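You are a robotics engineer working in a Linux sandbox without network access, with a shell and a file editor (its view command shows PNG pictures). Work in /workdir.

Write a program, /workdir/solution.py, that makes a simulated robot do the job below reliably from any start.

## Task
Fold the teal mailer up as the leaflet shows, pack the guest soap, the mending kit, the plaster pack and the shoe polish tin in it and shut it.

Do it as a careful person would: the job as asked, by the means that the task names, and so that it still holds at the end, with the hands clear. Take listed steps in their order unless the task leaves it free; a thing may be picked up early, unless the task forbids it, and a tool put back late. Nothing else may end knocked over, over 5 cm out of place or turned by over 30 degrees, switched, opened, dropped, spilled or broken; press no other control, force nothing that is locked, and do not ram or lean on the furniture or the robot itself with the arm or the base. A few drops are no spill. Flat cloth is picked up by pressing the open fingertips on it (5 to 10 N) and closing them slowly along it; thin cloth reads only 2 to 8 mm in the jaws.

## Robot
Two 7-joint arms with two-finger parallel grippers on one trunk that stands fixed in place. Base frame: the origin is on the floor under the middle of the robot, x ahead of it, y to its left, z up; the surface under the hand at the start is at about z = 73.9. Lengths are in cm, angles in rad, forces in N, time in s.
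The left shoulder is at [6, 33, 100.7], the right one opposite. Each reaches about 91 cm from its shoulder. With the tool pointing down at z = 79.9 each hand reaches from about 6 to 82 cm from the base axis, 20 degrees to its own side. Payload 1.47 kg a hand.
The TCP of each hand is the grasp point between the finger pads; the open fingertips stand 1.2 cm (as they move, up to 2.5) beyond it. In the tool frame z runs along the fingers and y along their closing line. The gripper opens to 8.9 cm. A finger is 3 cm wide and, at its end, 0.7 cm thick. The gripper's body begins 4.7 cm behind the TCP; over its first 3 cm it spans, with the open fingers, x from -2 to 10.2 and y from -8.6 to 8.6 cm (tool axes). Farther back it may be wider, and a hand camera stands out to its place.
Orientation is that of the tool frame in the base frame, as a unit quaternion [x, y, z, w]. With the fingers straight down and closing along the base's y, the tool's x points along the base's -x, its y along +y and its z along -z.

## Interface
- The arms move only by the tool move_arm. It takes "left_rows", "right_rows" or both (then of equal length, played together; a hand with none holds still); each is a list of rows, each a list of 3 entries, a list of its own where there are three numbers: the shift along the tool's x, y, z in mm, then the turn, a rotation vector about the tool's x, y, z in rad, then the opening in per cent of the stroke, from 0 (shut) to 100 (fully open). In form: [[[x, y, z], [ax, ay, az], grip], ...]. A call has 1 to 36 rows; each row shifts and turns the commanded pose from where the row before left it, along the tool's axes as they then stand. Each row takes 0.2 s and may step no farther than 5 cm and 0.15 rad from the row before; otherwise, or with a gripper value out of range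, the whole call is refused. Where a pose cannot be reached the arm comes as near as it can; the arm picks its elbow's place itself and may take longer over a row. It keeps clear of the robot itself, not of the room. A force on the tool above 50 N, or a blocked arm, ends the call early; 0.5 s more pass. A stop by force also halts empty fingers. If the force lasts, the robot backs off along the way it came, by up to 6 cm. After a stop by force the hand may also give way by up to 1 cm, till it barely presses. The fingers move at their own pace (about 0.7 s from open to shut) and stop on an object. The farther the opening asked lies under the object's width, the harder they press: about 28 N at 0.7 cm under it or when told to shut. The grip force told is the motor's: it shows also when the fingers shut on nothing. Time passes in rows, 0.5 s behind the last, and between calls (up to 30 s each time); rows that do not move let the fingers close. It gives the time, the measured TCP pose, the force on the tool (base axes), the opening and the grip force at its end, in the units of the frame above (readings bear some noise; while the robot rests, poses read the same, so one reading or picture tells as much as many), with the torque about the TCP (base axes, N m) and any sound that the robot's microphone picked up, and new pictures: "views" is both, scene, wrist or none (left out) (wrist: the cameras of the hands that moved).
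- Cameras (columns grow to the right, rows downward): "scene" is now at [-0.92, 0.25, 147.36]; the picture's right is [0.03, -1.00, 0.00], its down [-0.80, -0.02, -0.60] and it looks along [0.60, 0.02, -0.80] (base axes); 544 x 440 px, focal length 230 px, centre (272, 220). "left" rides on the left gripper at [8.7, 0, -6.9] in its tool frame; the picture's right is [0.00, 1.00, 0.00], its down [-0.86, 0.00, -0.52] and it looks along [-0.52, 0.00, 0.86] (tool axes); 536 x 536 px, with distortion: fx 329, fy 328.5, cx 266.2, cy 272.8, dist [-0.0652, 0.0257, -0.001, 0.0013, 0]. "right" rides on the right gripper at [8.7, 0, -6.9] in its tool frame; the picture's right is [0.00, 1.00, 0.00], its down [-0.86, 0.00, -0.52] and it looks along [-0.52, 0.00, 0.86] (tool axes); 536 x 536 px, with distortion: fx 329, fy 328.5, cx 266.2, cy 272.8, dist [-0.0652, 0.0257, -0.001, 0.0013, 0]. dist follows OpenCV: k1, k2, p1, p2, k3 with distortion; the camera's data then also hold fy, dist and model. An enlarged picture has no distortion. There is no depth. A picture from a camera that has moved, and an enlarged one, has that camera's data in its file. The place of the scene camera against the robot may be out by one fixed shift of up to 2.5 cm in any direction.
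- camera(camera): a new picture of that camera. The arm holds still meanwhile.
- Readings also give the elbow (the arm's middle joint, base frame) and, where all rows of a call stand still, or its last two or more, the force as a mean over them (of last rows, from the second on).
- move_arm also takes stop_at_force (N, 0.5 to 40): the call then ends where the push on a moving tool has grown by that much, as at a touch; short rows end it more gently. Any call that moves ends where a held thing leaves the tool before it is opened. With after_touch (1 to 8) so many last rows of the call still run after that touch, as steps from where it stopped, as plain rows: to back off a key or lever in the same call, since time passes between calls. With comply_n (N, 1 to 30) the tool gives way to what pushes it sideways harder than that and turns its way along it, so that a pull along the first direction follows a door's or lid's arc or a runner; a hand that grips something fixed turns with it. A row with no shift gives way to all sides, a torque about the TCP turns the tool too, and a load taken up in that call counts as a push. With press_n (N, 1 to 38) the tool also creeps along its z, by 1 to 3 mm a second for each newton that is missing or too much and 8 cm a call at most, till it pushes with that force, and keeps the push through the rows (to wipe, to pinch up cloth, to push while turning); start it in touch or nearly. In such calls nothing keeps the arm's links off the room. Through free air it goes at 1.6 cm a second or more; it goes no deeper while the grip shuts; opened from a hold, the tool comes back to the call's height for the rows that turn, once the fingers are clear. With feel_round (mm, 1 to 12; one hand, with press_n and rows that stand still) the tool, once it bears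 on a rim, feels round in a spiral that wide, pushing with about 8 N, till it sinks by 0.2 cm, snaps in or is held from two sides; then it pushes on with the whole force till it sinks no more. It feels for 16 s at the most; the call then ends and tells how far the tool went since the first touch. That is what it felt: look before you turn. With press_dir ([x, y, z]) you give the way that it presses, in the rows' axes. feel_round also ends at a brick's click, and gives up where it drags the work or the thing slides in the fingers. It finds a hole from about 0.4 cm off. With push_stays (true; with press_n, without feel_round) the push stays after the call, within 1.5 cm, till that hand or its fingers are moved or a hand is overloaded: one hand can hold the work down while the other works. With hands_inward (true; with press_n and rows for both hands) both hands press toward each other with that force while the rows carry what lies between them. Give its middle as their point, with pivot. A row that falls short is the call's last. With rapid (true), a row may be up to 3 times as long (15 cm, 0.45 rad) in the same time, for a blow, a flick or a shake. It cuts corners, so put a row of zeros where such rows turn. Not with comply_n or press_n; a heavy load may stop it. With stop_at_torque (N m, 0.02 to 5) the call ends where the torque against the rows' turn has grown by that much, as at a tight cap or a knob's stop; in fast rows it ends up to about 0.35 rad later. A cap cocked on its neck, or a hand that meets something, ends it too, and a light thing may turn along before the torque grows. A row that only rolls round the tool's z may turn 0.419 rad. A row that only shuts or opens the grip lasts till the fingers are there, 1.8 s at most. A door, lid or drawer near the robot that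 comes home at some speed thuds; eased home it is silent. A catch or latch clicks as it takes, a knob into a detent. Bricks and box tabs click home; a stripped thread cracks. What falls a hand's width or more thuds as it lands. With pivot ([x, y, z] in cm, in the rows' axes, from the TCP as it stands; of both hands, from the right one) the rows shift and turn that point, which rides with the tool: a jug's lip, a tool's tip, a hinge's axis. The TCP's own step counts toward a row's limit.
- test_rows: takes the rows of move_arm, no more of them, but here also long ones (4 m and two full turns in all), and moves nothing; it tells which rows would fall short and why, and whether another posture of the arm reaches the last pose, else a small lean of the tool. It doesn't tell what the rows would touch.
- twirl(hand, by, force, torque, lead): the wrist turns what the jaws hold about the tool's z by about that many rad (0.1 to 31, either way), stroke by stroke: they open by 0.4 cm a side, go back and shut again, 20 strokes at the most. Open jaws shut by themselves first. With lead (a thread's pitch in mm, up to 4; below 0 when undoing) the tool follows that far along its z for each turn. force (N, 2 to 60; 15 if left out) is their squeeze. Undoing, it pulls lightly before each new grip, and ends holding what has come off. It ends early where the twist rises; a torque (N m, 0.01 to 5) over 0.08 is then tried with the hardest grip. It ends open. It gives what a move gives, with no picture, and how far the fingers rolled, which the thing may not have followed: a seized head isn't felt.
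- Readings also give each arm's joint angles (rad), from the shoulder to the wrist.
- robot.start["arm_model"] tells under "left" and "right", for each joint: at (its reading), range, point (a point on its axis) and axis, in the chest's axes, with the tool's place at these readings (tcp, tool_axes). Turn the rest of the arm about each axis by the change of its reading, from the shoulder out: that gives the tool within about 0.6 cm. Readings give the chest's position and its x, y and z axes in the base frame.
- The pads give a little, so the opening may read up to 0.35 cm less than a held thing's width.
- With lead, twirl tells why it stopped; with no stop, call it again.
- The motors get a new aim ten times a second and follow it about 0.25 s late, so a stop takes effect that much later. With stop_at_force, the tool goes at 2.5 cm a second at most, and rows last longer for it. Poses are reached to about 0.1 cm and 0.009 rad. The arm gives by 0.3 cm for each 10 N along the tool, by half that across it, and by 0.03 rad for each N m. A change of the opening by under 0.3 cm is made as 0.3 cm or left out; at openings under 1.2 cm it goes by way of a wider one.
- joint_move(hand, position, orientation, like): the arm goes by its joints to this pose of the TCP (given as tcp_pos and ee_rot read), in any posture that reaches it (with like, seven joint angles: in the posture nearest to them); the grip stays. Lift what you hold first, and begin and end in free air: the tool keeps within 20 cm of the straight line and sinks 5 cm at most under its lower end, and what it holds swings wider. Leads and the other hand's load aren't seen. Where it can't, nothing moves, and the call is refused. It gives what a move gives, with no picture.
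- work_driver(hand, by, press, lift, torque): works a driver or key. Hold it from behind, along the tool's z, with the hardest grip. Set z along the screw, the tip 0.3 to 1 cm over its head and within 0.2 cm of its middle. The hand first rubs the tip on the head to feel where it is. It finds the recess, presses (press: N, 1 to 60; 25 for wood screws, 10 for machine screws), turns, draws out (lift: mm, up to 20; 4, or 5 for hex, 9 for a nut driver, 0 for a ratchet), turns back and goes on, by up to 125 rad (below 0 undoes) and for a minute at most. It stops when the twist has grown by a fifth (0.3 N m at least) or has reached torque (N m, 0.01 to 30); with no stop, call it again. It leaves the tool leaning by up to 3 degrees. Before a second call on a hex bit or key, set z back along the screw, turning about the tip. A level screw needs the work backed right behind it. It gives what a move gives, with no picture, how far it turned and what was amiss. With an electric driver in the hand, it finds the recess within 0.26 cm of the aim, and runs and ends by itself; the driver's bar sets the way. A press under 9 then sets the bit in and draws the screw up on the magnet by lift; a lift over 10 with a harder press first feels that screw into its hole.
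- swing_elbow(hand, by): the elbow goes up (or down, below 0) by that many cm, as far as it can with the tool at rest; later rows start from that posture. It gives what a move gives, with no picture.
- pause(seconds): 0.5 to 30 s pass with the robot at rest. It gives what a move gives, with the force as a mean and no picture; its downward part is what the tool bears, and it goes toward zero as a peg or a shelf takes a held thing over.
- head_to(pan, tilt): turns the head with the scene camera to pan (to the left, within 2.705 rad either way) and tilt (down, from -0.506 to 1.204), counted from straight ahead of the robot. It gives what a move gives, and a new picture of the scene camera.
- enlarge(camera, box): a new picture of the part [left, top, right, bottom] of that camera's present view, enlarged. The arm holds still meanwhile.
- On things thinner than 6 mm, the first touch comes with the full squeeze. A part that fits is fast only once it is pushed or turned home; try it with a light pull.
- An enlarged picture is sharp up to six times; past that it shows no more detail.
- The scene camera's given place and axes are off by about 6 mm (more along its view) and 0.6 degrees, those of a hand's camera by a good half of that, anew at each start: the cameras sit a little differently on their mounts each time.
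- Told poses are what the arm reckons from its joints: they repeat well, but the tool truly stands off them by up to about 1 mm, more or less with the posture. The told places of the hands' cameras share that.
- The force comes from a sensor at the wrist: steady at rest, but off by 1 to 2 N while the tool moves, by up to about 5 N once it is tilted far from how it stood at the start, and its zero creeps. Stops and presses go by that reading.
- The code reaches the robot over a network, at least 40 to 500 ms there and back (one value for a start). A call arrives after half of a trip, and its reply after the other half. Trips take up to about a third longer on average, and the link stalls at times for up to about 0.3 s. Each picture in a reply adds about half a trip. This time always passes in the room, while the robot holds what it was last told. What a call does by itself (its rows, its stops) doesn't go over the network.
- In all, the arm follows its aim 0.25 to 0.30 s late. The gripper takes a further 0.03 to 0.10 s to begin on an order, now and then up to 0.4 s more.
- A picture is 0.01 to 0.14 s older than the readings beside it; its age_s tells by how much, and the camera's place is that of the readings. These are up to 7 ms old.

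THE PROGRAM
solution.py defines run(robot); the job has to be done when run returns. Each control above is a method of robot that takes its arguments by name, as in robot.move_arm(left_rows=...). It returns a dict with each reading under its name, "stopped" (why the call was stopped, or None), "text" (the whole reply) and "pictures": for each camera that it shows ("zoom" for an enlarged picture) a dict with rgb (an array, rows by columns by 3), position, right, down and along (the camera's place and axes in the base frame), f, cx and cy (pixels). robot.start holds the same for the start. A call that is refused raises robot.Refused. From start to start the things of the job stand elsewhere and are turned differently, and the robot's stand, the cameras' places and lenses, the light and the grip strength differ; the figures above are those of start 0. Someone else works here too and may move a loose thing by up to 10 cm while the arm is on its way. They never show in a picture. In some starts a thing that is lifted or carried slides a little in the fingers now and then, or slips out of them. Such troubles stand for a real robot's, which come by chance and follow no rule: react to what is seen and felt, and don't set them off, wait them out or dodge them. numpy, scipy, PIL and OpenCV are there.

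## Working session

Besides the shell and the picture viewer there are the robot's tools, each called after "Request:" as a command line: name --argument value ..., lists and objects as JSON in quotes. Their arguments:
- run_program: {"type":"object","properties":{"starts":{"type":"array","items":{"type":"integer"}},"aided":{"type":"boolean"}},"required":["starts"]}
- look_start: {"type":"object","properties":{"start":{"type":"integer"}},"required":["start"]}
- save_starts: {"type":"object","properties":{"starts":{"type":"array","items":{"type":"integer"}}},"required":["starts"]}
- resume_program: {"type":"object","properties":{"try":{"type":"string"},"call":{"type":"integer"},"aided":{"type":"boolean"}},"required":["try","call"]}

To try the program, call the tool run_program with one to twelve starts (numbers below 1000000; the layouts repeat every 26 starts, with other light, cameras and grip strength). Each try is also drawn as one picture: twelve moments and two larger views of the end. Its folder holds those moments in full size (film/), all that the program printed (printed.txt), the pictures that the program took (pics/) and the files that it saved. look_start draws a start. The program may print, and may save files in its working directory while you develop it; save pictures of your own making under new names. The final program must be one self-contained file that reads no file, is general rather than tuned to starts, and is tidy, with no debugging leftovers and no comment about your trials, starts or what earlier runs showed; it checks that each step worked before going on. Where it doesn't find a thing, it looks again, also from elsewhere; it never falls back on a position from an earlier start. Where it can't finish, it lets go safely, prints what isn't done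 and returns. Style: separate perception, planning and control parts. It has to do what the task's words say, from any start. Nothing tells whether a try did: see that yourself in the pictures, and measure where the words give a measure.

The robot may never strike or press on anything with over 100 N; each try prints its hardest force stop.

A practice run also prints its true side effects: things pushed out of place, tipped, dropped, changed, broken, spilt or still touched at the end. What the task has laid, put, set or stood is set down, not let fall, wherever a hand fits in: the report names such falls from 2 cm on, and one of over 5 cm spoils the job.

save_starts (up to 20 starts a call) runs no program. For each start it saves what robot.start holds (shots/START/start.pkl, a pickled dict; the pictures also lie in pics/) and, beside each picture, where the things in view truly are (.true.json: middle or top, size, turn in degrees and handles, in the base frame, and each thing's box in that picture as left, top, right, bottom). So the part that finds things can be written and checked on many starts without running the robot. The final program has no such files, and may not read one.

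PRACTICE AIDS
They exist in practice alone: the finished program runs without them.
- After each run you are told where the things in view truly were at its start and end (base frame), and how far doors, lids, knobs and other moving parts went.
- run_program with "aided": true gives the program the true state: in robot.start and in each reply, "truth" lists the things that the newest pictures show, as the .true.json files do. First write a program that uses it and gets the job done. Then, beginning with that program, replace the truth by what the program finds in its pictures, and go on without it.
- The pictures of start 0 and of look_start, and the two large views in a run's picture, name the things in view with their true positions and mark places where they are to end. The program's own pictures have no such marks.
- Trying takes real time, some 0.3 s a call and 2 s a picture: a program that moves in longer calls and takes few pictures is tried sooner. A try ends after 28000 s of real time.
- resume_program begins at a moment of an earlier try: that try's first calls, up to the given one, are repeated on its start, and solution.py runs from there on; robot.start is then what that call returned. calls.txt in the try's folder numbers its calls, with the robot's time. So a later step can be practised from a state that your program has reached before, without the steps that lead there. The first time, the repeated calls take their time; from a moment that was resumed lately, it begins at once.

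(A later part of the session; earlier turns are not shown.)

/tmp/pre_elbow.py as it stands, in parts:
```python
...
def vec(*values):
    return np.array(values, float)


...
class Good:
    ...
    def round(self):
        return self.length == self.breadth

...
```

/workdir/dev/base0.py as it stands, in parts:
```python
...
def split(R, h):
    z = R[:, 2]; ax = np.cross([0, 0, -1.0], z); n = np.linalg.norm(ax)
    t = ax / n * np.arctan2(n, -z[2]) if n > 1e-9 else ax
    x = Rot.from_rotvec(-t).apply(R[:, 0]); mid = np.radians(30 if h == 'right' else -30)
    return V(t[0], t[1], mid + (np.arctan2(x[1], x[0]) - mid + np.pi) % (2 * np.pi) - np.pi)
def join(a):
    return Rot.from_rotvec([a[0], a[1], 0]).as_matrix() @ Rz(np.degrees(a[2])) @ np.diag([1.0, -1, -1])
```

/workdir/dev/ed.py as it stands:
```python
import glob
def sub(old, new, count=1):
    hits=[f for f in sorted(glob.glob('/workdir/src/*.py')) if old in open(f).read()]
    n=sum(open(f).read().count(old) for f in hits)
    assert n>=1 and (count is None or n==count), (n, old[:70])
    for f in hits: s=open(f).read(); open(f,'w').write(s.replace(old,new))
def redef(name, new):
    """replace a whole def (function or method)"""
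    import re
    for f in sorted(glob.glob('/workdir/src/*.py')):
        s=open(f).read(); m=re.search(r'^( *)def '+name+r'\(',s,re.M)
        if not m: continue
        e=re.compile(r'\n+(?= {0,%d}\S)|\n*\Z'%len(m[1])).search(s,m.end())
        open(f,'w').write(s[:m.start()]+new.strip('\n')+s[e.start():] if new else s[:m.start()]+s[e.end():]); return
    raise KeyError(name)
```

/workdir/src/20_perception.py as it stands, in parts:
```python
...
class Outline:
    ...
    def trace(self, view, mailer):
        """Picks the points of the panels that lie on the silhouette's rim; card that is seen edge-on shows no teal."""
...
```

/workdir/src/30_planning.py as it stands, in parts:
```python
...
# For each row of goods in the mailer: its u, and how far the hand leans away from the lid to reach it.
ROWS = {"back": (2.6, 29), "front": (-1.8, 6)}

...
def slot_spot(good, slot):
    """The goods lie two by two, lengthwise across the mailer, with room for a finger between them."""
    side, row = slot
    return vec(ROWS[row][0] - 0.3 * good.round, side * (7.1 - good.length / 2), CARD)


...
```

Request:
run_program --starts '[25,23,29,31,32,61,37,39]' --aided true

```text
start 25: the program ran to its end; ended at 709 s after 327 calls; force stops 0; side effects: none; picture: runs/049_start25/film.png
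truly, at the start (base frame, cm): teal mailer middle [45.7, 0.7, 74.6], turned -73.0 degrees; guest soap middle [59.7, 34.0, 75.3], turned -8.0 degrees; teal mailer inside top [46.1, 0.9, 74.7], turned -73.0 degrees; mending kit middle [41.3, 35.1, 75.3], turned 144.0 degrees; plaster pack middle [60.8, -45.4, 75.3], turned 101.0 degrees; shoe polish tin middle [63.7, -15.8, 75.3], turned -57.0 degrees; teal mailer right front ear middle [41.2, -12.8, 74.6], turned to -0.0 degrees (shut 90.0, open 0.0); teal mailer right wall top middle [50.5, -14.6, 74.6], turned to 0.0 degrees (shut 90.0, open 0.0); teal mailer right outer wall middle [49.5, -11.3, 74.6], turned to -0.0 degrees (shut 90.0, open 0.0); teal mailer right inner wall middle [51.5, -17.8, 74.6], turned to 0.0 degrees (shut 90.0, open 0.0); teal mailer front wall middle [37.7, -1.8, 74.6], turned to 0.0 degrees (shut 90.0, open 0.0); teal mailer right back ear middle [57.1, -7.9, 74.6], turned to 0.0 degrees (shut 90.0, open 0.0); teal mailer left inner wall middle [40.0, 19.2, 74.6], turned to 0.0 degrees (shut 90.0, open 0.0); teal mailer left wall top middle [41.0, 16.1, 74.6], turned to 0.0 degrees (shut 90.0, open 0.0); teal mailer left outer wall middle [42.0, 12.8, 74.6], turned to -0.0 degrees (shut 90.0, open 0.0); teal mailer left back ear middle [50.2, 14.3, 74.6], turned to 0.0 degrees (shut 90.0, open 0.0)
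truly, at the end (base frame, cm): teal mailer middle [49.3, 0.9, 74.6], turned -88.0 degrees; mending kit middle [47.8, 5.0, 75.6], turned 92.0 degrees; teal mailer left wall top middle [48.9, 10.1, 80.7], turned to 91.9 degrees (shut 90.0, open 0.0); teal mailer left outer wall middle [48.9, 10.5, 77.6], turned to 89.6 degrees (shut 90.0, open 0.0); teal mailer right wall top middle [49.6, -8.4, 80.7], turned to 90.8 degrees (shut 90.0, open 0.0); teal mailer left inner wall middle [49.0, 9.8, 77.7], turned to 87.4 degrees (shut 90.0, open 0.0); teal mailer left lid wing middle [49.1, 9.3, 78.2], turned to 91.0 degrees (shut 90.0, open 0.0); teal mailer right outer wall middle [49.6, -8.7, 77.6], turned to 89.5 degrees (shut 90.0, open 0.0); teal mailer right inner wall middle [49.6, -8.0, 77.7], turned to 88.6 degrees (shut 90.0, open 0.0); teal mailer right lid wing middle [49.7, -7.5, 78.2], turned to 90.6 degrees (shut 90.0, open 0.0)
truly, parts that move: teal mailer right front ear turns from 90 (shut) to 0 (open) degrees: -0 at the start, -28.7 to 172 on the way, 89.5 at the end; teal mailer right wall top turns from 90 (shut) to 0 (open) degrees: 0 at the start, 0 to 98.1 on the way, 90.8 at the end; teal mailer right outer wall turns from 90 (shut) to 0 (open) degrees: -0 at the start, -0 to 90.4 on the way, 89.5 at the end; teal mailer right inner wall turns from 90 (shut) to 0 (open) degrees: 0 at the start, 0 to 108.7 on the way, 88.6 at the end; teal mailer front wall turns from 90 (shut) to 0 (open) degrees: 0 at the start, 0 to 147.8 on the way, 89.3 at the end; teal mailer right back ear turns from 90 (shut) to 0 (open) degrees: 0 at the start, -1 to 162.6 on the way, 89.5 at the end; teal mailer left inner wall turns from 90 (shut) to 0 (open) degrees: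 0 at the start, 0 to 109.2 on the way, 87.4 at the end; teal mailer left wall top turns from 90 (shut) to 0 (open) degrees: 0 at the start, 0 to 94.6 on the way, 91.9 at the end
Setback: stopped in row 8 (right hand): the held thing left the tool; the commanded pose is now the measured one
finished

start 23: the program ran to its end; ended at 749 s after 331 calls; force stops 0; side effects: none; picture: runs/049_start23/film.png
truly, at the start (base frame, cm): teal mailer middle [54.7, -4.7, 73.8], turned -101.0 degrees; guest soap middle [51.5, 32.2, 74.5], turned -75.0 degrees; teal mailer inside top [55.1, -4.8, 73.9], turned -101.0 degrees; mending kit middle [65.2, 21.2, 74.5], turned -85.0 degrees; plaster pack middle [66.2, -27.6, 74.5], turned -46.0 degrees; shoe polish tin middle [51.0, -34.5, 74.5], turned 109.0 degrees; teal mailer left front ear middle [48.7, 8.2, 73.8], turned to -0.0 degrees (shut 90.0, open 0.0); teal mailer left wall top middle [57.7, 11.0, 73.8], turned to 0.0 degrees (shut 90.0, open 0.0); teal mailer left inner wall middle [58.3, 14.3, 73.8], turned to 0.0 degrees (shut 90.0, open 0.0); teal mailer left outer wall middle [57.1, 7.7, 73.8], turned to -0.0 degrees (shut 90.0, open 0.0); teal mailer front wall middle [46.4, -3.2, 73.8], turned to 0.0 degrees (shut 90.0, open 0.0); teal mailer right front ear middle [44.4, -14.6, 73.8], turned to -0.0 degrees (shut 90.0, open 0.0); teal mailer right wall top middle [51.7, -20.5, 73.8], turned to 0.0 degrees (shut 90.0, open 0.0); teal mailer right outer wall middle [52.3, -17.2, 73.8], turned to -0.0 degrees (shut 90.0, open 0.0); teal mailer right inner wall middle [51.1, -23.8, 73.8], turned to 0.0 degrees (shut 90.0, open 0.0); teal mailer left back ear middle [65.0, 5.1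, 73.8], turned to 0.0 degrees (shut 90.0, open 0.0)
truly, at the end (base frame, cm): teal mailer middle [51.6, 0.0, 73.8], turned -92.0 degrees; mending kit middle [50.1, 4.1, 74.8], turned -93.0 degrees; teal mailer left wall top middle [51.9, 9.3, 79.9], turned to 91.9 degrees (shut 90.0, open 0.0); teal mailer right wall top middle [51.3, -9.3, 79.9], turned to 92.9 degrees (shut 90.0, open 0.0); teal mailer right outer wall middle [51.3, -9.6, 76.8], turned to 89.6 degrees (shut 90.0, open 0.0); teal mailer left outer wall middle [51.9, 9.6, 76.8], turned to 89.6 degrees (shut 90.0, open 0.0); teal mailer left inner wall middle [51.9, 8.9, 76.9], turned to 87.4 degrees (shut 90.0, open 0.0); teal mailer right inner wall middle [51.3, -8.9, 76.8], turned to 86.5 degrees (shut 90.0, open 0.0); teal mailer right lid wing middle [51.4, -8.4, 77.4], turned to 90.9 degrees (shut 90.0, open 0.0); teal mailer left lid wing middle [52.0, 8.4, 77.4], turned to 90.8 degrees (shut 90.0, open 0.0)
truly, parts that move: teal mailer left front ear turns from 90 (shut) to 0 (open) degrees: -0 at the start, -28.6 to 168.4 on the way, 89.5 at the end; teal mailer left wall top turns from 90 (shut) to 0 (open) degrees: 0 at the start, 0 to 95.9 on the way, 91.9 at the end; teal mailer left inner wall turns from 90 (shut) to 0 (open) degrees: 0 at the start, 0 to 109.8 on the way, 87.4 at the end; teal mailer left outer wall turns from 90 (shut) to 0 (open) degrees: -0 at the start, -0 to 90.5 on the way, 89.6 at the end; teal mailer front wall turns from 90 (shut) to 0 (open) degrees: 0 at the start, 0 to 147.8 on the way, 89.2 at the end; teal mailer right front ear turns from 90 (shut) to 0 (open) degrees: -0 at the start, -28.6 to 172 on the way, 89.5 at the end; teal mailer right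 wall top turns from 90 (shut) to 0 (open) degrees: 0 at the start, 0 to 98.3 on the way, 92.9 at the end; teal mailer right outer wall turns from 90 (shut) to 0 (open) degrees: -0 at the start, -0 to 90.4 on the way, 89.6 at the end
finished

start 29: the program ran to its end; ended at 768 s after 332 calls; force stops 0; side effects: none; picture: runs/049_start29/film.png
truly, at the start (base frame, cm): teal mailer middle [55.9, -7.3, 73.2], turned -88.0 degrees; guest soap middle [53.7, 21.1, 74.0], turned -120.0 degrees; teal mailer inside top [56.3, -7.2, 73.4], turned -88.0 degrees; mending kit middle [80.1, 25.5, 73.9], turned 43.0 degrees; plaster pack middle [51.2, -49.0, 73.9], turned 21.0 degrees; shoe polish tin middle [60.1, -41.2, 73.9], turned -43.0 degrees; teal mailer left inner wall middle [55.3, 12.1, 73.2], turned to 0.0 degrees (shut 90.0, open 0.0); teal mailer left wall top middle [55.4, 8.8, 73.2], turned to 0.0 degrees (shut 90.0, open 0.0); teal mailer left outer wall middle [55.5, 5.4, 73.2], turned to -0.0 degrees (shut 90.0, open 0.0); teal mailer left back ear middle [63.8, 4.6, 73.2], turned to 0.0 degrees (shut 90.0, open 0.0); teal mailer right front ear middle [48.0, -19.1, 73.2], turned to -0.0 degrees (shut 90.0, open 0.0); teal mailer right inner wall middle [56.6, -26.6, 73.2], turned to 0.0 degrees (shut 90.0, open 0.0); teal mailer left front ear middle [47.2, 4.1, 73.2], turned to -0.0 degrees (shut 90.0, open 0.0); teal mailer right wall top middle [56.4, -23.3, 73.2], turned to 0.0 degrees (shut 90.0, open 0.0); teal mailer left lid wing middle [72.3, 4.0, 73.2], turned to 0.0 degrees (shut 90.0, open 0.0); teal mailer right outer wall middle [56.3, -19.9, 73.2], turned to -0.0 degrees (shut 90.0, open 0.0)
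truly, at the end (base frame, cm): mending kit middle [49.9, 3.8, 75.1], turned -93.0 degrees; teal mailer right wall top middle [51.1, -9.5, 79.3], turned to 90.9 degrees (shut 90.0, open 0.0); teal mailer left wall top middle [52.0, 9.0, 79.3], turned to 90.8 degrees (shut 90.0, open 0.0); teal mailer right outer wall middle [51.1, -9.8, 76.3], turned to 89.5 degrees (shut 90.0, open 0.0); teal mailer left outer wall middle [52.0, 9.3, 76.3], turned to 89.5 degrees (shut 90.0, open 0.0); teal mailer right inner wall middle [51.2, -9.1, 76.3], turned to 88.4 degrees (shut 90.0, open 0.0); teal mailer right lid wing middle [51.3, -8.6, 76.9], turned to 92.0 degrees (shut 90.0, open 0.0); teal mailer left inner wall middle [52.0, 8.6, 76.3], turned to 88.5 degrees (shut 90.0, open 0.0); teal mailer left lid wing middle [52.1, 8.1, 76.9], turned to 91.4 degrees (shut 90.0, open 0.0)
truly, parts that move: teal mailer left inner wall turns from 90 (shut) to 0 (open) degrees: 0 at the start, 0 to 108.5 on the way, 88.5 at the end; teal mailer left wall top turns from 90 (shut) to 0 (open) degrees: 0 at the start, 0 to 98.2 on the way, 90.8 at the end; teal mailer left outer wall turns from 90 (shut) to 0 (open) degrees: -0 at the start, -0 to 90.4 on the way, 89.5 at the end; teal mailer left back ear turns from 90 (shut) to 0 (open) degrees: 0 at the start, -1.1 to 164.8 on the way, 89.5 at the end; teal mailer right front ear turns from 90 (shut) to 0 (open) degrees: -0 at the start, -27.8 to 169.7 on the way, 89.5 at the end; teal mailer right inner wall turns from 90 (shut) to 0 (open) degrees: 0 at the start, 0 to 107.8 on the way, 88.4 at the end; teal mailer left front ear turns from 90 (shut) to 0 (open) degrees: -0 at the start, -27.8 to 169 on the way, 89.5 at the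 end; teal mailer right wall top turns from 90 (shut) to 0 (open) degrees: 0 at the start, 0 to 98.2 on the way, 90.9 at the end
finished

start 31: the program ran to its end; ended at 757 s after 310 calls; force stops 0; side effects: none; picture: runs/049_start31/film.png
truly, at the start (base frame, cm): teal mailer middle [49.5, 0.8, 74.6], turned -83.0 degrees; guest soap middle [49.1, 38.0, 75.3], turned -96.0 degrees; teal mailer inside top [49.9, 0.8, 74.7], turned -83.0 degrees; mending kit middle [61.7, 39.1, 75.3], turned -28.0 degrees; plaster pack middle [46.4, -35.4, 75.3], turned 122.0 degrees; shoe polish tin middle [41.4, -20.6, 75.3], turned -130.0 degrees; teal mailer right wall top middle [51.5, -15.1, 74.6], turned to 0.0 degrees (shut 90.0, open 0.0); teal mailer right inner wall middle [52.0, -18.4, 74.6], turned to 0.0 degrees (shut 90.0, open 0.0); teal mailer right front ear middle [42.7, -11.8, 74.6], turned to -0.0 degrees (shut 90.0, open 0.0); teal mailer right outer wall middle [51.1, -11.8, 74.6], turned to -0.0 degrees (shut 90.0, open 0.0); teal mailer right back ear middle [59.2, -9.7, 74.6], turned to 0.0 degrees (shut 90.0, open 0.0); teal mailer front wall middle [41.2, -0.3, 74.6], turned to 0.0 degrees (shut 90.0, open 0.0); teal mailer back wall middle [57.9, 1.9, 74.6], turned to -0.0 degrees (shut 90.0, open 0.0); teal mailer left inner wall middle [47.1, 20.0, 74.6], turned to 0.0 degrees (shut 90.0, open 0.0); teal mailer right lid wing middle [67.5, -7.7, 74.6], turned to 0.0 degrees (shut 90.0, open 0.0); teal mailer left wall top middle [47.5, 16.7, 74.6], turned to 0.0 degrees (shut 90.0, open 0.0)
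truly, at the end (base frame, cm): teal mailer middle [49.0, 0.1, 74.6], turned -89.0 degrees; mending kit middle [47.3, 3.9, 75.6], turned -89.0 degrees; teal mailer left wall top middle [48.9, 9.4, 80.7], turned to 92.2 degrees (shut 90.0, open 0.0); teal mailer right wall top middle [49.1, -9.1, 80.7], turned to 92.9 degrees (shut 90.0, open 0.0); teal mailer left outer wall middle [48.9, 9.7, 77.7], turned to 89.6 degrees (shut 90.0, open 0.0); teal mailer right outer wall middle [49.1, -9.5, 77.7], turned to 89.6 degrees (shut 90.0, open 0.0); teal mailer left inner wall middle [48.9, 9.0, 77.7], turned to 87.1 degrees (shut 90.0, open 0.0); teal mailer left lid wing middle [49.0, 8.5, 78.2], turned to 91.8 degrees (shut 90.0, open 0.0); teal mailer right inner wall middle [49.1, -8.8, 77.6], turned to 86.5 degrees (shut 90.0, open 0.0); teal mailer right lid wing middle [49.2, -8.3, 78.2], turned to 91.8 degrees (shut 90.0, open 0.0)
truly, parts that move: teal mailer right wall top turns from 90 (shut) to 0 (open) degrees: 0 at the start, 0 to 98.3 on the way, 92.9 at the end; teal mailer right inner wall turns from 90 (shut) to 0 (open) degrees: 0 at the start, 0 to 109.2 on the way, 86.5 at the end; teal mailer right front ear turns from 90 (shut) to 0 (open) degrees: -0 at the start, -27.9 to 172 on the way, 89.5 at the end; teal mailer right outer wall turns from 90 (shut) to 0 (open) degrees: -0 at the start, -0 to 90.4 on the way, 89.6 at the end; teal mailer right back ear turns from 90 (shut) to 0 (open) degrees: 0 at the start, -1 to 161.9 on the way, 89.5 at the end; teal mailer front wall turns from 90 (shut) to 0 (open) degrees: 0 at the start, 0 to 147.2 on the way, 89.3 at the end; teal mailer back wall turns from 90 (shut) to 0 (open) degrees: -0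 at the start, -0 to 91.3 on the way, 91 at the end; teal mailer left inner wall turns from 90 (shut) to 0 (open) degrees: 0 at the start, 0 to 109.7 on the way, 87.1 at the end
finished

start 32: the program ran to its end; ended at 782 s after 351 calls; force stops 0; side effects: none; picture: runs/049_start32/film.png
truly, at the start (base frame, cm): teal mailer middle [51.9, 0.7, 74.1], turned -72.0 degrees; guest soap middle [56.6, 22.8, 74.8], turned 40.0 degrees; teal mailer inside top [52.3, 0.8, 74.2], turned -72.0 degrees; mending kit middle [69.3, 23.6, 74.8], turned -103.0 degrees; plaster pack middle [66.1, -36.9, 74.8], turned 150.0 degrees; shoe polish tin middle [70.8, -12.0, 74.8], turned -112.0 degrees; teal mailer left wall top middle [47.1, 16.0, 74.1], turned to 0.0 degrees (shut 90.0, open 0.0); teal mailer left outer wall middle [48.1, 12.7, 74.1], turned to -0.0 degrees (shut 90.0, open 0.0); teal mailer left inner wall middle [46.1, 19.1, 74.1], turned to 0.0 degrees (shut 90.0, open 0.0); teal mailer left front ear middle [40.5, 9.3, 74.1], turned to -0.0 degrees (shut 90.0, open 0.0); teal mailer left back ear middle [56.4, 14.3, 74.1], turned to 0.0 degrees (shut 90.0, open 0.0); teal mailer front wall middle [43.9, -1.9, 74.1], turned to 0.0 degrees (shut 90.0, open 0.0); teal mailer back wall middle [60.0, 3.2, 74.1], turned to -0.0 degrees (shut 90.0, open 0.0); teal mailer right front ear middle [47.5, -12.9, 74.1], turned to -0.0 degrees (shut 90.0, open 0.0); teal mailer left lid wing middle [64.7, 15.9, 74.1], turned to 0.0 degrees (shut 90.0, open 0.0); teal mailer right wall top middle [56.8, -14.6, 74.1], turned to 0.0 degrees (shut 90.0, open 0.0)
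truly, at the end (base frame, cm): teal mailer middle [51.4, 0.4, 74.1], turned -91.0 degrees; mending kit middle [49.7, 4.5, 75.9], turned 89.0 degrees; teal mailer left wall top middle [51.5, 9.7, 80.2], turned to 91.6 degrees (shut 90.0, open 0.0); teal mailer right wall top middle [51.3, -8.9, 80.2], turned to 90.6 degrees (shut 90.0, open 0.0); teal mailer left outer wall middle [51.5, 10.0, 77.2], turned to 89.6 degrees (shut 90.0, open 0.0); teal mailer left inner wall middle [51.5, 9.3, 77.2], turned to 87.7 degrees (shut 90.0, open 0.0); teal mailer right outer wall middle [51.2, -9.2, 77.2], turned to 89.5 degrees (shut 90.0, open 0.0); teal mailer left lid wing middle [51.6, 8.8, 77.7], turned to 91.4 degrees (shut 90.0, open 0.0); teal mailer right inner wall middle [51.3, -8.5, 77.2], turned to 88.7 degrees (shut 90.0, open 0.0); teal mailer right lid wing middle [51.4, -8.0, 77.7], turned to 90.8 degrees (shut 90.0, open 0.0)
truly, parts that move: teal mailer left wall top turns from 90 (shut) to 0 (open) degrees: 0 at the start, 0 to 98 on the way, 91.6 at the end; teal mailer left outer wall turns from 90 (shut) to 0 (open) degrees: -0 at the start, -0 to 90.4 on the way, 89.6 at the end; teal mailer left inner wall turns from 90 (shut) to 0 (open) degrees: 0 at the start, 0 to 108.5 on the way, 87.7 at the end; teal mailer left front ear turns from 90 (shut) to 0 (open) degrees: -0 at the start, -27 to 172 on the way, 89.5 at the end; teal mailer left back ear turns from 90 (shut) to 0 (open) degrees: 0 at the start, -1.1 to 165.1 on the way, 89.5 at the end; teal mailer front wall turns from 90 (shut) to 0 (open) degrees: 0 at the start, 0 to 146.9 on the way, 89.3 at the end; teal mailer back wall turns from 90 (shut) to 0 (open) degrees: -0 at the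 start, -0.1 to 91.3 on the way, 91 at the end; teal mailer right front ear turns from 90 (shut) to 0 (open) degrees: -0 at the start, -27 to 172 on the way, 89.5 at the end
Setback: stopped in row 9 (right hand): the held thing left the tool; the commanded pose is now the measured one
finished

start 61: the program ran to its end; ended at 758 s after 345 calls; force stops 0; side effects: none; picture: runs/049_start61/film.png
truly, at the start (base frame, cm): teal mailer middle [44.7, -31.4, 75.0], turned -111.0 degrees; guest soap middle [60.3, -8.4, 75.7], turned 147.0 degrees; teal mailer inside top [45.1, -31.6, 75.1], turned -111.0 degrees; mending kit middle [82.6, -22.5, 75.7], turned 73.0 degrees; plaster pack middle [38.5, -61.3, 75.7], turned -61.0 degrees; shoe polish tin middle [29.1, -54.3, 75.7], turned 123.0 degrees; teal mailer right outer wall middle [40.2, -43.3, 75.0], turned to -0.0 degrees (shut 90.0, open 0.0); teal mailer right wall top middle [39.0, -46.4, 75.0], turned to 0.0 degrees (shut 90.0, open 0.0); teal mailer right inner wall middle [37.8, -49.5, 75.0], turned to 0.0 degrees (shut 90.0, open 0.0); teal mailer right back ear middle [48.3, -45.3, 75.0], turned to 0.0 degrees (shut 90.0, open 0.0); teal mailer right front ear middle [32.8, -39.4, 75.0], turned to -0.0 degrees (shut 90.0, open 0.0); teal mailer back wall middle [52.6, -34.5, 75.0], turned to -0.0 degrees (shut 90.0, open 0.0); teal mailer front wall middle [36.8, -28.5, 75.0], turned to 0.0 degrees (shut 90.0, open 0.0); teal mailer right lid wing middle [56.6, -47.4, 75.0], turned to 0.0 degrees (shut 90.0, open 0.0); teal mailer lid middle [60.3, -37.4, 75.0], turned to -0.0 degrees (shut 90.0, open 0.0); teal mailer left outer wall middle [49.2, -19.6, 75.0], turned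 to -0.0 degrees (shut 90.0, open 0.0)
truly, at the end (base frame, cm): teal mailer middle [53.5, -12.0, 75.0], turned -92.0 degrees; guest soap middle [55.5, -16.8, 76.0], turned -90.0 degrees; mending kit middle [51.4, -16.0, 76.0], turned 89.0 degrees; plaster pack middle [55.9, -8.4, 76.0], turned 88.0 degrees; leaflet middle [72.6, -71.0, 88.1], turned -118.0 degrees; teal mailer right wall top middle [53.2, -21.2, 81.1], turned to 92.8 degrees (shut 90.0, open 0.0); teal mailer right outer wall middle [53.2, -21.6, 78.1], turned to 89.6 degrees (shut 90.0, open 0.0); teal mailer right front ear middle [50.1, -21.1, 77.9], turned to 89.5 degrees (shut 90.0, open 0.0); teal mailer right inner wall middle [53.2, -20.8, 78.1], turned to 86.5 degrees (shut 90.0, open 0.0); teal mailer right lid wing middle [53.3, -20.2, 78.6], turned to 95.7 degrees (shut 90.0, open 0.0); teal mailer left wall top middle [53.8, -2.7, 81.1], turned to 91.1 degrees (shut 90.0, open 0.0); teal mailer left outer wall middle [53.8, -2.4, 78.1], turned to 89.6 degrees (shut 90.0, open 0.0); teal mailer lid middle [53.5, -12.0, 80.9], turned to 91.4 degrees (shut 90.0, open 0.0); teal mailer left inner wall middle [53.7, -3.1, 78.1], turned to 88.3 degrees (shut 90.0, open 0.0); teal mailer left lid wing middle [53.8, -3.5, 78.6], turned to 90.7 degrees (shut 90.0, open 0.0); teal mailer front wall middle [48.0, -11.8, 78.0], turned to 89.2 degrees (shut 90.0, open 0.0)
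truly, parts that move: teal mailer right outer wall turns from 90 (shut) to 0 (open) degrees: -0 at the start, -0 to 90.4 on the way, 89.6 at the end; teal mailer right wall top turns from 90 (shut) to 0 (open) degrees: 0 at the start, 0 to 98.3 on the way, 92.8 at the end; teal mailer right inner wall turns from 90 (shut) to 0 (open) degrees: 0 at the start, 0 to 108.8 on the way, 86.5 at the end; teal mailer right back ear turns from 90 (shut) to 0 (open) degrees: 0 at the start, -1 to 160.4 on the way, 89.5 at the end; teal mailer right front ear turns from 90 (shut) to 0 (open) degrees: -0 at the start, -26.7 to 172 on the way, 89.5 at the end; teal mailer back wall turns from 90 (shut) to 0 (open) degrees: -0 at the start, -0.2 to 91.3 on the way, 91.2 at the end; teal mailer front wall turns from 90 (shut) to 0 (open) degrees: 0 at the start, 0 to 146.8 on the way, 89.2 at the end; teal mailer right lid wing turns from 90 (shut) to 0 (open) degrees: 0 at the start, -5.7 to 172 on the way, 95.7 at the end
finished

start 37: the program ran to its end; ended at 768 s after 345 calls; force stops 0; side effects: none; picture: runs/049_start37/film.png
truly, at the start (base frame, cm): teal mailer middle [60.4, 8.3, 75.1], turned -120.0 degrees; guest soap middle [52.2, 49.3, 75.8], turned -129.0 degrees; teal mailer inside top [60.7, 8.1, 75.2], turned -120.0 degrees; mending kit middle [60.4, 33.0, 75.8], turned 52.0 degrees; plaster pack middle [87.5, -14.4, 75.8], turned -168.0 degrees; shoe polish tin middle [64.2, -23.4, 75.8], turned -155.0 degrees; teal mailer right inner wall middle [50.8, -8.5, 75.1], turned to 0.0 degrees (shut 90.0, open 0.0); teal mailer right front ear middle [47.4, 2.3, 75.1], turned to -0.0 degrees (shut 90.0, open 0.0); teal mailer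 right wall top middle [52.5, -5.6, 75.1], turned to 0.0 degrees (shut 90.0, open 0.0); teal mailer right outer wall middle [54.1, -2.7, 75.1], turned to -0.0 degrees (shut 90.0, open 0.0); teal mailer front wall middle [53.1, 12.5, 75.1], turned to 0.0 degrees (shut 90.0, open 0.0); teal mailer left front ear middle [58.9, 22.5, 75.1], turned to -0.0 degrees (shut 90.0, open 0.0); teal mailer right back ear middle [61.9, -5.9, 75.1], turned to 0.0 degrees (shut 90.0, open 0.0); teal mailer left outer wall middle [66.7, 19.3, 75.1], turned to -0.0 degrees (shut 90.0, open 0.0); teal mailer left wall top middle [68.3, 22.2, 75.1], turned to 0.0 degrees (shut 90.0, open 0.0); teal mailer left inner wall middle [70.0, 25.1, 75.1], turned to 0.0 degrees (shut 90.0, open 0.0)
truly, at the end (base frame, cm): teal mailer middle [53.9, 0.0, 75.1], turned -90.0 degrees; mending kit middle [52.1, 3.8, 76.1], turned -91.0 degrees; teal mailer right wall top middle [53.9, -9.3, 81.2], turned to 91.0 degrees (shut 90.0, open 0.0); teal mailer left wall top middle [53.9, 9.2, 81.2], turned to 91.9 degrees (shut 90.0, open 0.0); teal mailer right outer wall middle [53.9, -9.6, 78.1], turned to 89.6 degrees (shut 90.0, open 0.0); teal mailer left outer wall middle [53.9, 9.6, 78.1], turned to 89.6 degrees (shut 90.0, open 0.0); teal mailer right inner wall middle [53.9, -8.9, 78.2], turned to 88.3 degrees (shut 90.0, open 0.0); teal mailer left inner wall middle [53.9, 8.8, 78.1], turned to 87.4 degrees (shut 90.0, open 0.0); teal mailer left lid wing middle [54.0, 8.4, 78.7], turned to 90.5 degrees (shut 90.0, open 0.0); teal mailer right lid wing middle [54.0, -8.3, 78.7], turned to 95.7 degrees (shut 90.0, open 0.0)
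truly, parts that move: teal mailer right inner wall turns from 90 (shut) to 0 (open) degrees: 0 at the start, 0 to 110.1 on the way, 88.3 at the end; teal mailer right front ear turns from 90 (shut) to 0 (open) degrees: -0 at the start, -26.6 to 169 on the way, 89.5 at the end; teal mailer right wall top turns from 90 (shut) to 0 (open) degrees: 0 at the start, 0 to 98.1 on the way, 91 at the end; teal mailer right outer wall turns from 90 (shut) to 0 (open) degrees: -0 at the start, -0 to 90.4 on the way, 89.6 at the end; teal mailer front wall turns from 90 (shut) to 0 (open) degrees: 0 at the start, 0 to 146.8 on the way, 89.3 at the end; teal mailer left front ear turns from 90 (shut) to 0 (open) degrees: -0 at the start, -26.6 to 172 on the way, 89.5 at the end; teal mailer right back ear turns from 90 (shut) to 0 (open) degrees: 0 at the start, -1 to 167.3 on the way, 89.5 at the end; teal mailer left outer wall turns from 90 (shut) to 0 (open) degrees: -0 at the start, -0 to 90.4 on the way, 89.6 at the end
finished

start 39: the program ran to its end; ended at 701 s after 323 calls; force stops 0; side effects: none; picture: runs/049_start39/film.png
truly, at the start (base frame, cm): teal mailer middle [58.5, -2.8, 73.4], turned -162.0 degrees; guest soap middle [55.2, 23.9, 74.2], turned -80.0 degrees; teal mailer inside top [58.6, -3.2, 73.6], turned -162.0 degrees; mending kit middle [67.5, 30.7, 74.1], turned -82.0 degrees; plaster pack middle [57.1, -49.4, 74.1], turned -121.0 degrees; shoe polish tin middle [45.2, -34.6, 74.1], turned 43.0 degrees; teal mailer right lid wing middle [53.6, -22.1, 73.4], turned to 0.0 degrees (shut 90.0, open 0.0); teal mailer right back ear middle [50.0, -14.4, 73.4], turned to 0.0 degrees (shut 90.0, open 0.0); teal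 mailer lid middle [63.7, -18.7, 73.4], turned to -0.0 degrees (shut 90.0, open 0.0); teal mailer tuck flap middle [66.2, -26.2, 73.4], turned to -0.0 degrees (shut 90.0, open 0.0); teal mailer back wall middle [61.1, -10.9, 73.4], turned to -0.0 degrees (shut 90.0, open 0.0); teal mailer right outer wall middle [46.4, -6.8, 73.4], turned to -0.0 degrees (shut 90.0, open 0.0); teal mailer right wall top middle [43.2, -7.9, 73.4], turned to -0.0 degrees (shut 90.0, open 0.0); teal mailer right inner wall middle [40.1, -8.9, 73.4], turned to -0.0 degrees (shut 90.0, open 0.0); teal mailer left lid wing middle [73.9, -15.4, 73.4], turned to 0.0 degrees (shut 90.0, open 0.0); teal mailer right front ear middle [44.8, 1.4, 73.4], turned to -0.0 degrees (shut 90.0, open 0.0)
truly, at the end (base frame, cm): teal mailer middle [52.4, -0.2, 73.4], turned -91.0 degrees; mending kit middle [50.8, 3.6, 74.4], turned 89.0 degrees; teal mailer right wall top middle [52.3, -9.5, 79.5], turned to 92.9 degrees (shut 90.0, open 0.0); teal mailer left wall top middle [52.5, 9.1, 79.5], turned to 91.7 degrees (shut 90.0, open 0.0); teal mailer right outer wall middle [52.2, -9.8, 76.5], turned to 89.6 degrees (shut 90.0, open 0.0); teal mailer left outer wall middle [52.5, 9.4, 76.5], turned to 89.6 degrees (shut 90.0, open 0.0); teal mailer right inner wall middle [52.3, -9.1, 76.5], turned to 86.5 degrees (shut 90.0, open 0.0); teal mailer right lid wing middle [52.4, -8.6, 77.0], turned to 90.5 degrees (shut 90.0, open 0.0); teal mailer left inner wall middle [52.5, 8.7, 76.5], turned to 87.6 degrees (shut 90.0, open 0.0); teal mailer left lid wing middle [52.6, 8.2, 77.0], turned to 90.6 degrees (shut 90.0, open 0.0)
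truly, parts that move: teal mailer right lid wing turns from 90 (shut) to 0 (open) degrees: 0 at the start, -5.8 to 172 on the way, 90.5 at the end; teal mailer right back ear turns from 90 (shut) to 0 (open) degrees: 0 at the start, -1 to 166.3 on the way, 89.5 at the end; teal mailer lid turns from 90 (shut) to 0 (open) degrees: -0 at the start, -27.5 to 91.5 on the way, 91.5 at the end; teal mailer tuck flap turns from 90 (shut) to 0 (open) degrees: -0 at the start, -0.3 to 114.3 on the way, 88.1 at the end; teal mailer back wall turns from 90 (shut) to 0 (open) degrees: -0 at the start, -0.2 to 91.3 on the way, 91 at the end; teal mailer right outer wall turns from 90 (shut) to 0 (open) degrees: -0 at the start, -0 to 90.4 on the way, 89.6 at the end; teal mailer right wall top turns from 90 (shut) to 0 (open) degrees: -0 at the start, -0 to 98.6 on the way, 92.9 at the end; teal mailer right inner wall turns from 90 (shut) to 0 (open) degrees: -0 at the start, -0 to 109.5 on the way, 86.5 at the end
finished
```

```bash
cd /workdir && cat > dev/endstate.py <<'E'
"""python3 dev/endstate.py RUN : last true places of goods in the mailer's frame, lid etc. (aided runs)"""
import re,glob,sys,numpy as np
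for d in sorted(glob.glob(f'/workdir/runs/{sys.argv[1]}*')):
    G={};F={};M=None
    for l in open(d+'/trace.txt'):
        m=re.search(r'M(\[[^\]]*\])y(-?\d+)',l)
        if m and not l.startswith('=='): M=(np.array(eval(m[1])),np.radians(float(m[2])))
        if l.startswith('==') or ' fit' in l: continue
        for k,v in re.findall(r' (LID|TUCK|[lr]W)=(-?\d+)',l): F[k]=v
        for n,p,y,t in re.findall(r' (gu|me|pl|sh)(\[[^\]]*\])y(-?\d+)t(\d+)',l):
            if m:
                q=np.array(eval(p))-M[0]; c,s=np.cos(M[1]),np.sin(M[1]); G[n]=f'{c*q[0]+s*q[1]:.1f},{-s*q[0]+c*q[1]:.1f},{q[2]:.1f}t{t}'
    print(d.split('/')[-1],' '.join(f'{k}={v}' for k,v in sorted(F.items())),' '.join(f'{k}:{v}' for k,v in sorted(G.items())))
E
python3 dev/endstate.py 049; python3 dev/endstate.py 048; cat > dev/drift.py <<'E'
import re,glob,sys,numpy as np,collections
c=collections.defaultdict(list)
for f in sorted(glob.glob(f'/workdir/runs/{sys.argv[1]}*/trace.txt')):
    for l in open(f):
        p=l.rstrip().split(' ## ')
        if len(p)<4 or 'stopped' in l or 'OOR' in l: continue
        e=[np.array(eval(x)) for x in p[3].split()]; fo=[np.array(eval(x)) for x in re.findall(r'[lr]F([-0-9,]+)w',p[0])]
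        a=[np.array(eval(x)) for x in re.findall(r'\[[^\]]*\]',p[1])]
        for h in (0,1):
            if np.linalg.norm(fo[h])<2.5 and a[1+2*h][2]<96: c[l.split()[1]].append(e[h])
for k,v in c.items():
    v=np.array(v); print(k,len(v),'norm',np.percentile(np.linalg.norm(v,axis=1),[50,90,99]).round(2),'z',np.percentile(v[:,2],[1,10,50,90,99]).round(2))
E
python3 dev/drift.py 049
```

```text
049_start23 LID=91 TUCK=88 lW=91 rW=91 gu:2.5,4.5,1.0t0 me:-1.6,4.0,1.0t0 pl:2.5,-3.8,1.0t0 sh:-1.7,-4.6,1.0t0
049_start25 LID=92 TUCK=88 lW=91 rW=91 gu:3.1,4.6,1.0t0 me:-1.4,4.1,1.0t0 pl:2.6,-3.7,1.0t0 sh:-2.1,-4.5,1.0t0
049_start29 LID=92 TUCK=88 lW=91 rW=92 gu:2.1,4.6,1.1t0 me:-1.9,3.9,1.9t28 pl:2.5,-3.7,1.0t0 sh:-1.9,-4.5,1.0t0
049_start31 LID=92 TUCK=88 lW=92 rW=92 gu:2.4,4.6,1.0t0 me:-1.6,3.8,1.0t0 pl:2.5,-3.7,1.0t0 sh:-2.0,-4.6,1.0t0
049_start32 LID=92 TUCK=88 lW=91 rW=91 gu:2.2,4.6,1.0t0 me:-1.8,4.1,1.8t27 pl:2.2,-3.8,1.0t0 sh:-2.1,-4.4,1.0t0
049_start37 LID=92 TUCK=88 lW=90 rW=96 gu:2.2,4.5,1.0t0 me:-1.8,3.8,1.0t0 pl:3.1,-3.6,1.0t0 sh:-1.7,-4.6,1.0t0
049_start39 LID=92 TUCK=88 lW=91 rW=90 gu:2.7,4.5,1.1t0 me:-1.7,3.8,1.0t0 pl:3.4,-3.8,1.0t0 sh:-1.3,-4.6,1.0t0
049_start61 LID=91 TUCK=88 lW=91 rW=96 gu:2.2,-4.7,1.0t0 me:-2.0,-4.1,1.0t0 pl:2.3,3.7,1.0t0 sh:-2.2,4.7,1.0t0
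048_start22 LID=92 TUCK=88 lW=91 rW=91 gu:2.8,4.7,1.0t0 me:-1.2,4.1,1.0t0 pl:3.2,-3.7,1.0t0 sh:-1.5,-4.3,1.0t0
048_start23 LID=92 TUCK=88 lW=91 rW=91 gu:2.6,4.4,1.0t0 me:-1.5,4.0,1.0t0 pl:2.8,-3.9,1.0t0 sh:-1.8,-4.5,1.0t0
048_start25  gu:19.7,32.8,0.7t0 me:1.4,34.9,0.7t0 pl:16.7,-46.5,0.7t0 sh:23.5,-27.5,0.7t0
048_start27 LID=91 TUCK=88 lW=91 rW=91 gu:2.6,4.5,1.1t0 me:-1.9,3.9,1.0t0 pl:2.8,-3.8,1.0t0 sh:-1.8,-4.6,1.0t0
048_start28 LID=91 TUCK=88 lW=91 rW=92 gu:2.6,4.4,1.0t0 me:-1.5,3.9,1.0t0 pl:2.3,-3.8,1.0t0 sh:-1.9,-4.4,1.0t0
048_start30 LID=91 TUCK=88 lW=92 rW=92 gu:3.2,4.4,1.1t0 me:-1.3,3.8,1.0t0 pl:2.3,-3.9,1.0t0 sh:-1.9,-4.6,1.0t0
048_start42 LID=92 TUCK=88 lW=91 rW=91 gu:2.2,4.6,1.0t0 me:-2.0,3.7,1.0t0 pl:2.4,-3.8,1.0t0 sh:-2.3,-4.7,1.0t0
048_start50 LID=92 TUCK=88 lW=91 rW=91 gu:2.9,4.6,1.0t0 me:-1.7,4.0,1.0t0 pl:3.2,-3.7,1.0t0 sh:-1.7,-4.7,1.0t0
s0 16 norm [0.09 0.17 0.25] z [-0.16 -0.08 -0.03  0.04  0.09]
s1 192 norm [0.17 0.25 0.35] z [-0.23 -0.18 -0.04  0.09  0.18]
s2 64 norm [0.1  1.33 1.7 ] z [-1.69 -1.33 -0.02  0.06  0.12]
s3 113 norm [0.1  0.2  0.27] z [-0.12 -0.08 -0.01  0.07  0.15]
s4 214 norm [0.12 0.22 0.3 ] z [-0.23 -0.14 -0.02  0.07  0.13]
s5 202 norm [0.17 0.27 0.33] z [-0.16 -0.12 -0.04  0.08  0.13]
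s6 284 norm [0.15 0.26 0.38] z [-0.19 -0.12 -0.02  0.06  0.14]
s7 168 norm [0.15 0.31 0.43] z [-0.19 -0.13 -0.05  0.02  0.09]
s8 252 norm [0.14 0.28 0.32] z [-0.2  -0.1  -0.02  0.1   0.17]
s9 82 norm [0.13 0.31 0.38] z [-0.25 -0.13 -0.01  0.09  0.18]
s10 83 norm [0.14 0.25 0.31] z [-0.29 -0.13  0.    0.1   0.19]
s11 92 norm [0.15 0.24 0.4 ] z [-0.34 -0.14  0.04  0.15  0.21]
s12 91 norm [0.11 0.19 0.3 ] z [-0.18 -0.09 -0.01  0.11  0.17]
s13 82 norm [0.14 0.25 0.32] z [-0.27 -0.15 -0.03  0.12  0.2 ]
```

View /workdir/runs/049_start29/film.png

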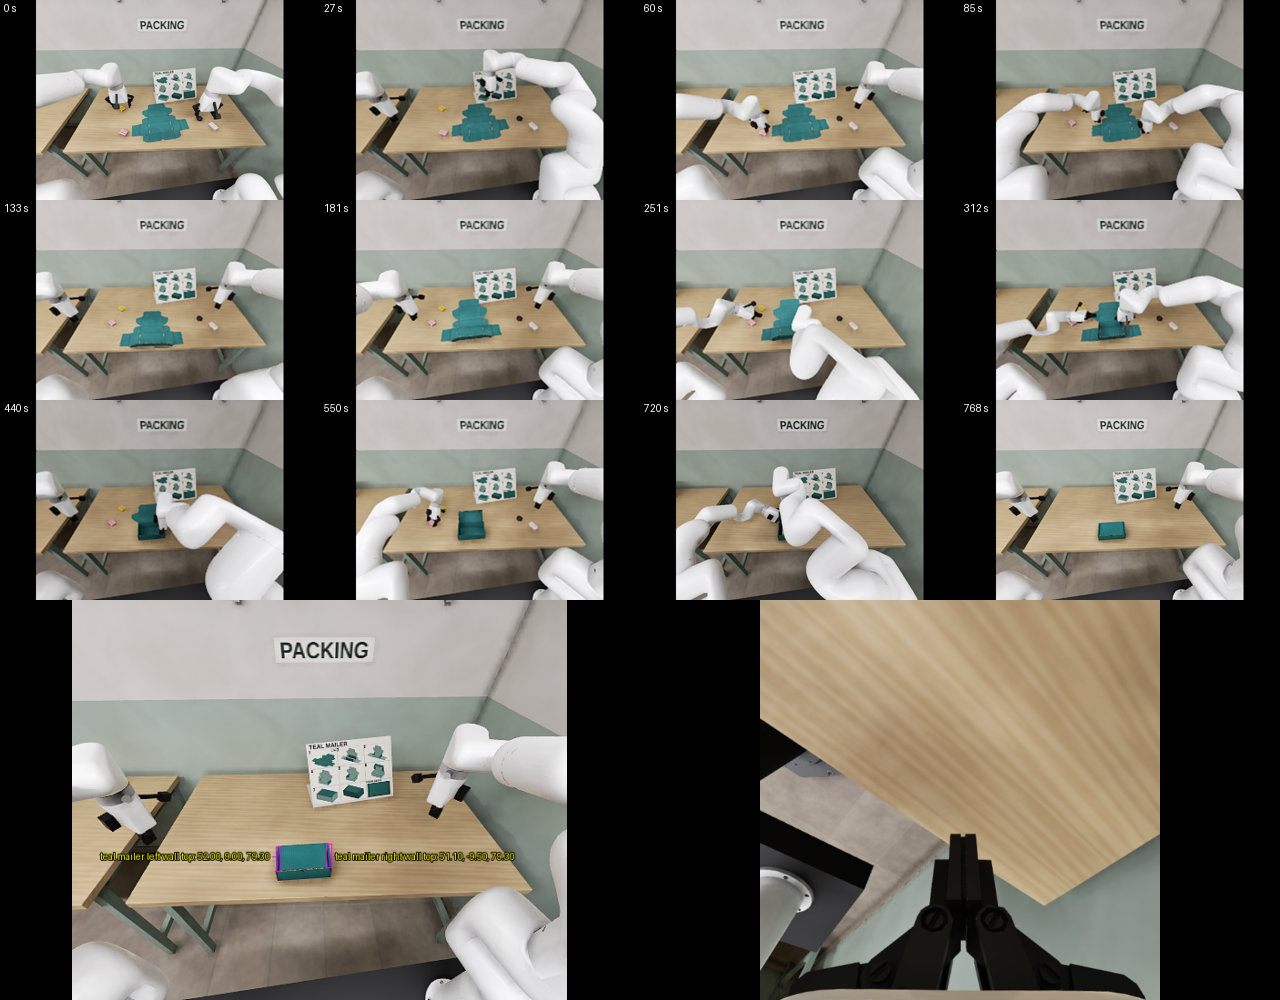

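```bash
cd /workdir && cat > dev/landing.py <<'E'
"""python3 dev/landing.py RUN : where each good is at set-down and after release, in the mailer's frame"""
import re,glob,sys,numpy as np
for d in sorted(glob.glob(f'/workdir/runs/{sys.argv[1]}*')):
    out={}
    for l in open(d+'/trace.txt'):
        w=l.split(); m=re.search(r'M(\[[^\]]*\])y(-?\d+)',l)
        if l.startswith('==') or not m or w[1] not in ('s9','s10','s11','s12'): continue
        M=(np.array(eval(m[1])),np.radians(float(m[2]))); n={'s9':'gu','s10':'me','s11':'pl','s12':'sh'}[w[1]]
        g=re.search(n+r'(\[[^\]]*\])y(-?\d+)t(\d+)',l)
        if g and w[3].split(':')[0] in ('_set_down','rest'):
            q=np.array(eval(g[1]))-M[0]; c,s=np.cos(M[1]),np.sin(M[1]); y=(float(g[2])-float(m[2]))%180-90
            out[n,w[3][:4]]=f'{c*q[0]+s*q[1]:.1f}'+(f'z{q[2]:.1f}t{g[3]}' if w[3][0]=='_' else f'y{y:.0f}' if n!='sh' else '')
    print(d.split('start')[-1],' | '.join(f"{n} {out.get((n,'_set'))}>{out.get((n,'rest'))}" for n in ('gu','me','pl','sh')))
E
python3 dev/landing.py '04[789]'
```

```text
1 gu 2.4z1.7t14>2.4y-1 | me -1.7z1.7t14>-1.6y0 | pl 2.8z2.0t14>2.8y1 | sh -1.8z1.6t14>-1.7
15 gu 2.4z1.7t14>2.4y-1 | me -2.0z1.7t14>-2.0y0 | pl 2.7z1.9t14>2.7y0 | sh -1.8z1.7t14>-1.9
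16 gu 2.5z1.9t14>2.5y0 | me -1.7z1.8t14>-1.7y0 | pl 2.4z2.0t14>2.4y1 | sh -1.7z1.7t14>-1.8
18 gu 2.3z1.6t13>2.4y-1 | me -1.7z1.7t14>-1.7y-1 | pl 2.3z1.8t14>2.3y-1 | sh -1.9z1.5t14>-1.9
19 gu 2.1z1.7t13>2.1y0 | me -2.0z1.7t14>-2.1y1 | pl 2.8z1.9t14>2.8y1 | sh -1.9z1.8t14>-1.8
21 gu 2.1z1.7t12>2.1y0 | me -2.1z1.7t14>-2.1y0 | pl 2.5z1.8t14>2.5y0 | sh -2.2z1.8t14>-2.1
8 gu 2.4z1.8t14>2.4y-2 | me -2.0z1.8t14>-2.0y-1 | pl 2.1z2.0t14>2.1y-1 | sh -1.9z1.6t14>-1.9
9 gu 2.2z1.8t14>2.2y1 | me -2.0z1.9t14>-2.0y1 | pl 2.0z1.8t14>2.0y0 | sh -2.3z1.7t14>-2.3
22 gu 2.6z1.7t13>2.6y0 | me -1.4z1.9t14>-1.4y0 | pl 3.0z1.9t14>3.0y0 | sh -1.6z1.5t14>-1.6
23 gu 2.5z1.8t14>2.5y-1 | me -1.7z1.7t14>-1.7y0 | pl 2.8z1.7t14>2.8y0 | sh -1.9z1.5t14>-1.9
25 gu None>None | me None>None | pl None>None | sh None>None
27 gu 2.6z1.7t14>2.6y0 | me -1.8z1.7t14>-1.8y0 | pl 2.7z1.8t14>2.8y1 | sh -1.7z1.6t14>-1.7
28 gu 2.5z1.7t14>2.5y-1 | me -1.7z1.7t14>-1.7y0 | pl 2.2z1.7t14>2.2y0 | sh -2.1z1.7t14>-1.9
30 gu 3.3z1.7t14>3.3y0 | me -1.3z1.7t14>-1.3y-1 | pl 2.3z2.2t14>2.2y0 | sh -2.0z1.6t14>-1.9
42 gu 2.3z1.7t14>2.3y0 | me -1.9z1.7t14>-1.9y0 | pl 2.5z1.7t14>2.5y1 | sh -2.1z1.5t14>-2.2
50 gu 2.5z1.7t14>2.5y0 | me -2.1z1.8t14>-2.1y0 | pl 3.0z2.0t14>2.9y1 | sh -2.0z1.5t14>-2.0
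23 gu 2.4z1.7t14>2.4y0 | me -1.8z1.8t14>-1.8y0 | pl 2.3z1.8t14>2.3y1 | sh -1.8z1.5t14>-1.8
25 gu 2.8z1.7t14>2.8y-1 | me -1.6z1.7t14>-1.6y1 | pl 2.4z1.7t14>2.5y1 | sh -2.1z1.5t14>-2.1
29 gu 2.0z1.8t14>2.0y-1 | me -1.7z3.4t14>-1.9y-1 | pl 2.4z2.1t14>2.4y0 | sh -1.9z1.6t14>-1.9
31 gu 2.3z1.8t14>2.3y0 | me -1.7z1.7t14>-1.7y0 | pl 2.5z1.8t14>2.5y1 | sh -2.0z1.5t14>-2.0
32 gu 2.2z1.7t14>2.2y0 | me -1.6z3.4t14>-1.7y0 | pl 2.2z1.9t14>2.1y0 | sh -2.1z1.6t14>-2.1
37 gu 1.9z1.7t14>2.0y-2 | me -1.9z3.3t14>-2.1y-1 | pl 3.0z1.9t14>2.9y-1 | sh -1.9z1.7t14>-1.9
39 gu 2.5z1.7t14>2.5y-1 | me -1.9z1.9t14>-1.9y0 | pl 3.2z1.8t14>3.2y0 | sh -1.6z1.6t14>-1.5
61 gu 2.2z1.7t14>2.2y1 | me -1.9z1.7t14>-1.9y1 | pl 2.2z1.7t13>2.2y1 | sh -2.2z1.8t14>-2.2
```

```bash
cd /workdir && cat > /tmp/e.py <<'E'
exec(open('/workdir/dev/ed.py').read())
sub('ROWS = {"back": (2.6, 29), "front": (-1.8, 6)}','ROWS = {"back": (2.8, 29), "front": (-2.2, 6)}')
sub('vec(ROWS[row][0] - 0.3 * good.round, side','vec(min(ROWS[row][0], 4.8 - good.breadth / 2), side')
E
python3 /tmp/e.py; grep -h "Setback" runs/04[2-9]*/printed.txt | sed -E 's/row [0-9]+/row N/' | cut -c1-90 | sort | uniq -c | sort -rn; cat dev/build.py; ls ex 2>/dev/null
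```

```text
     10 Setback: a pose is out of reach
      8 Setback: stopped in row N (right hand): the held thing left the tool; the commanded pose i
      6 Setback: the guest soap is not seen from the hand
      6 Setback: something is in the hand's way
      5 Setback: the blank is out of the hands' reach
      5 Setback: the blank is not to be seen
      5 Setback: stopped in row N (left hand): the held thing left the tool; the commanded pose is
      5 Setback: no hand can take the guest soap as it lies
      3 Setback: the side wall did not click home
      3 Setback: stopped in row N (right hand): the arm was blocked; the commanded pose is now the
      2 Setback: the tuck has not gone in
      2 Setback: stopped in row N (right hand): the arm was blocked (forearm on something outside)
      1 Setback: the mailer has been moved
      1 Setback: the lid has not stayed shut
      1 Setback: stopped in row N (right hand): the force on the tool passed its limit at 73 N (th
      1 Setback: stopped in row N (right hand): the force on the tool passed its limit at 59 N (th
      1 Setback: stopped in row N (right hand): the force on the tool passed its limit at 50 N (th
      1 Setback: stopped in row N (left hand): the force on the tool passed its limit at 54 N (the
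"""python3 dev/build.py final | dev [last=N] [from=RUNDIR:STEP] [ex=file]"""
import sys,glob,pickle,zlib,base64,py_compile
o=dict(a.split('=') for a in sys.argv[2:]); s=''.join(open(f).read() for f in sorted(glob.glob('/workdir/src/*.py')))
if sys.argv[1]=='dev':
    s+=open('/workdir/dev/devlib.py').read()
    if 'last' in o: s+=f"LAST = {o['last']}\n"
    if 'from' in o:
        d,k=o['from'].split(':'); st=pickle.load(open(f'/workdir/runs/{d}/dev.pkl','rb'))[0][int(k)]
        s+=f"RESUME = {base64.b64encode(zlib.compress(pickle.dumps(st)))!r}\n"; print('resume',d,'call',st[1])
    if 'ex' in o: s+=open(o['ex']).read()
open('/workdir/solution.py','w').write(s); py_compile.compile('/workdir/solution.py',doraise=True); print(s.count('\n'),'lines')
lock2.py
slow.py
```

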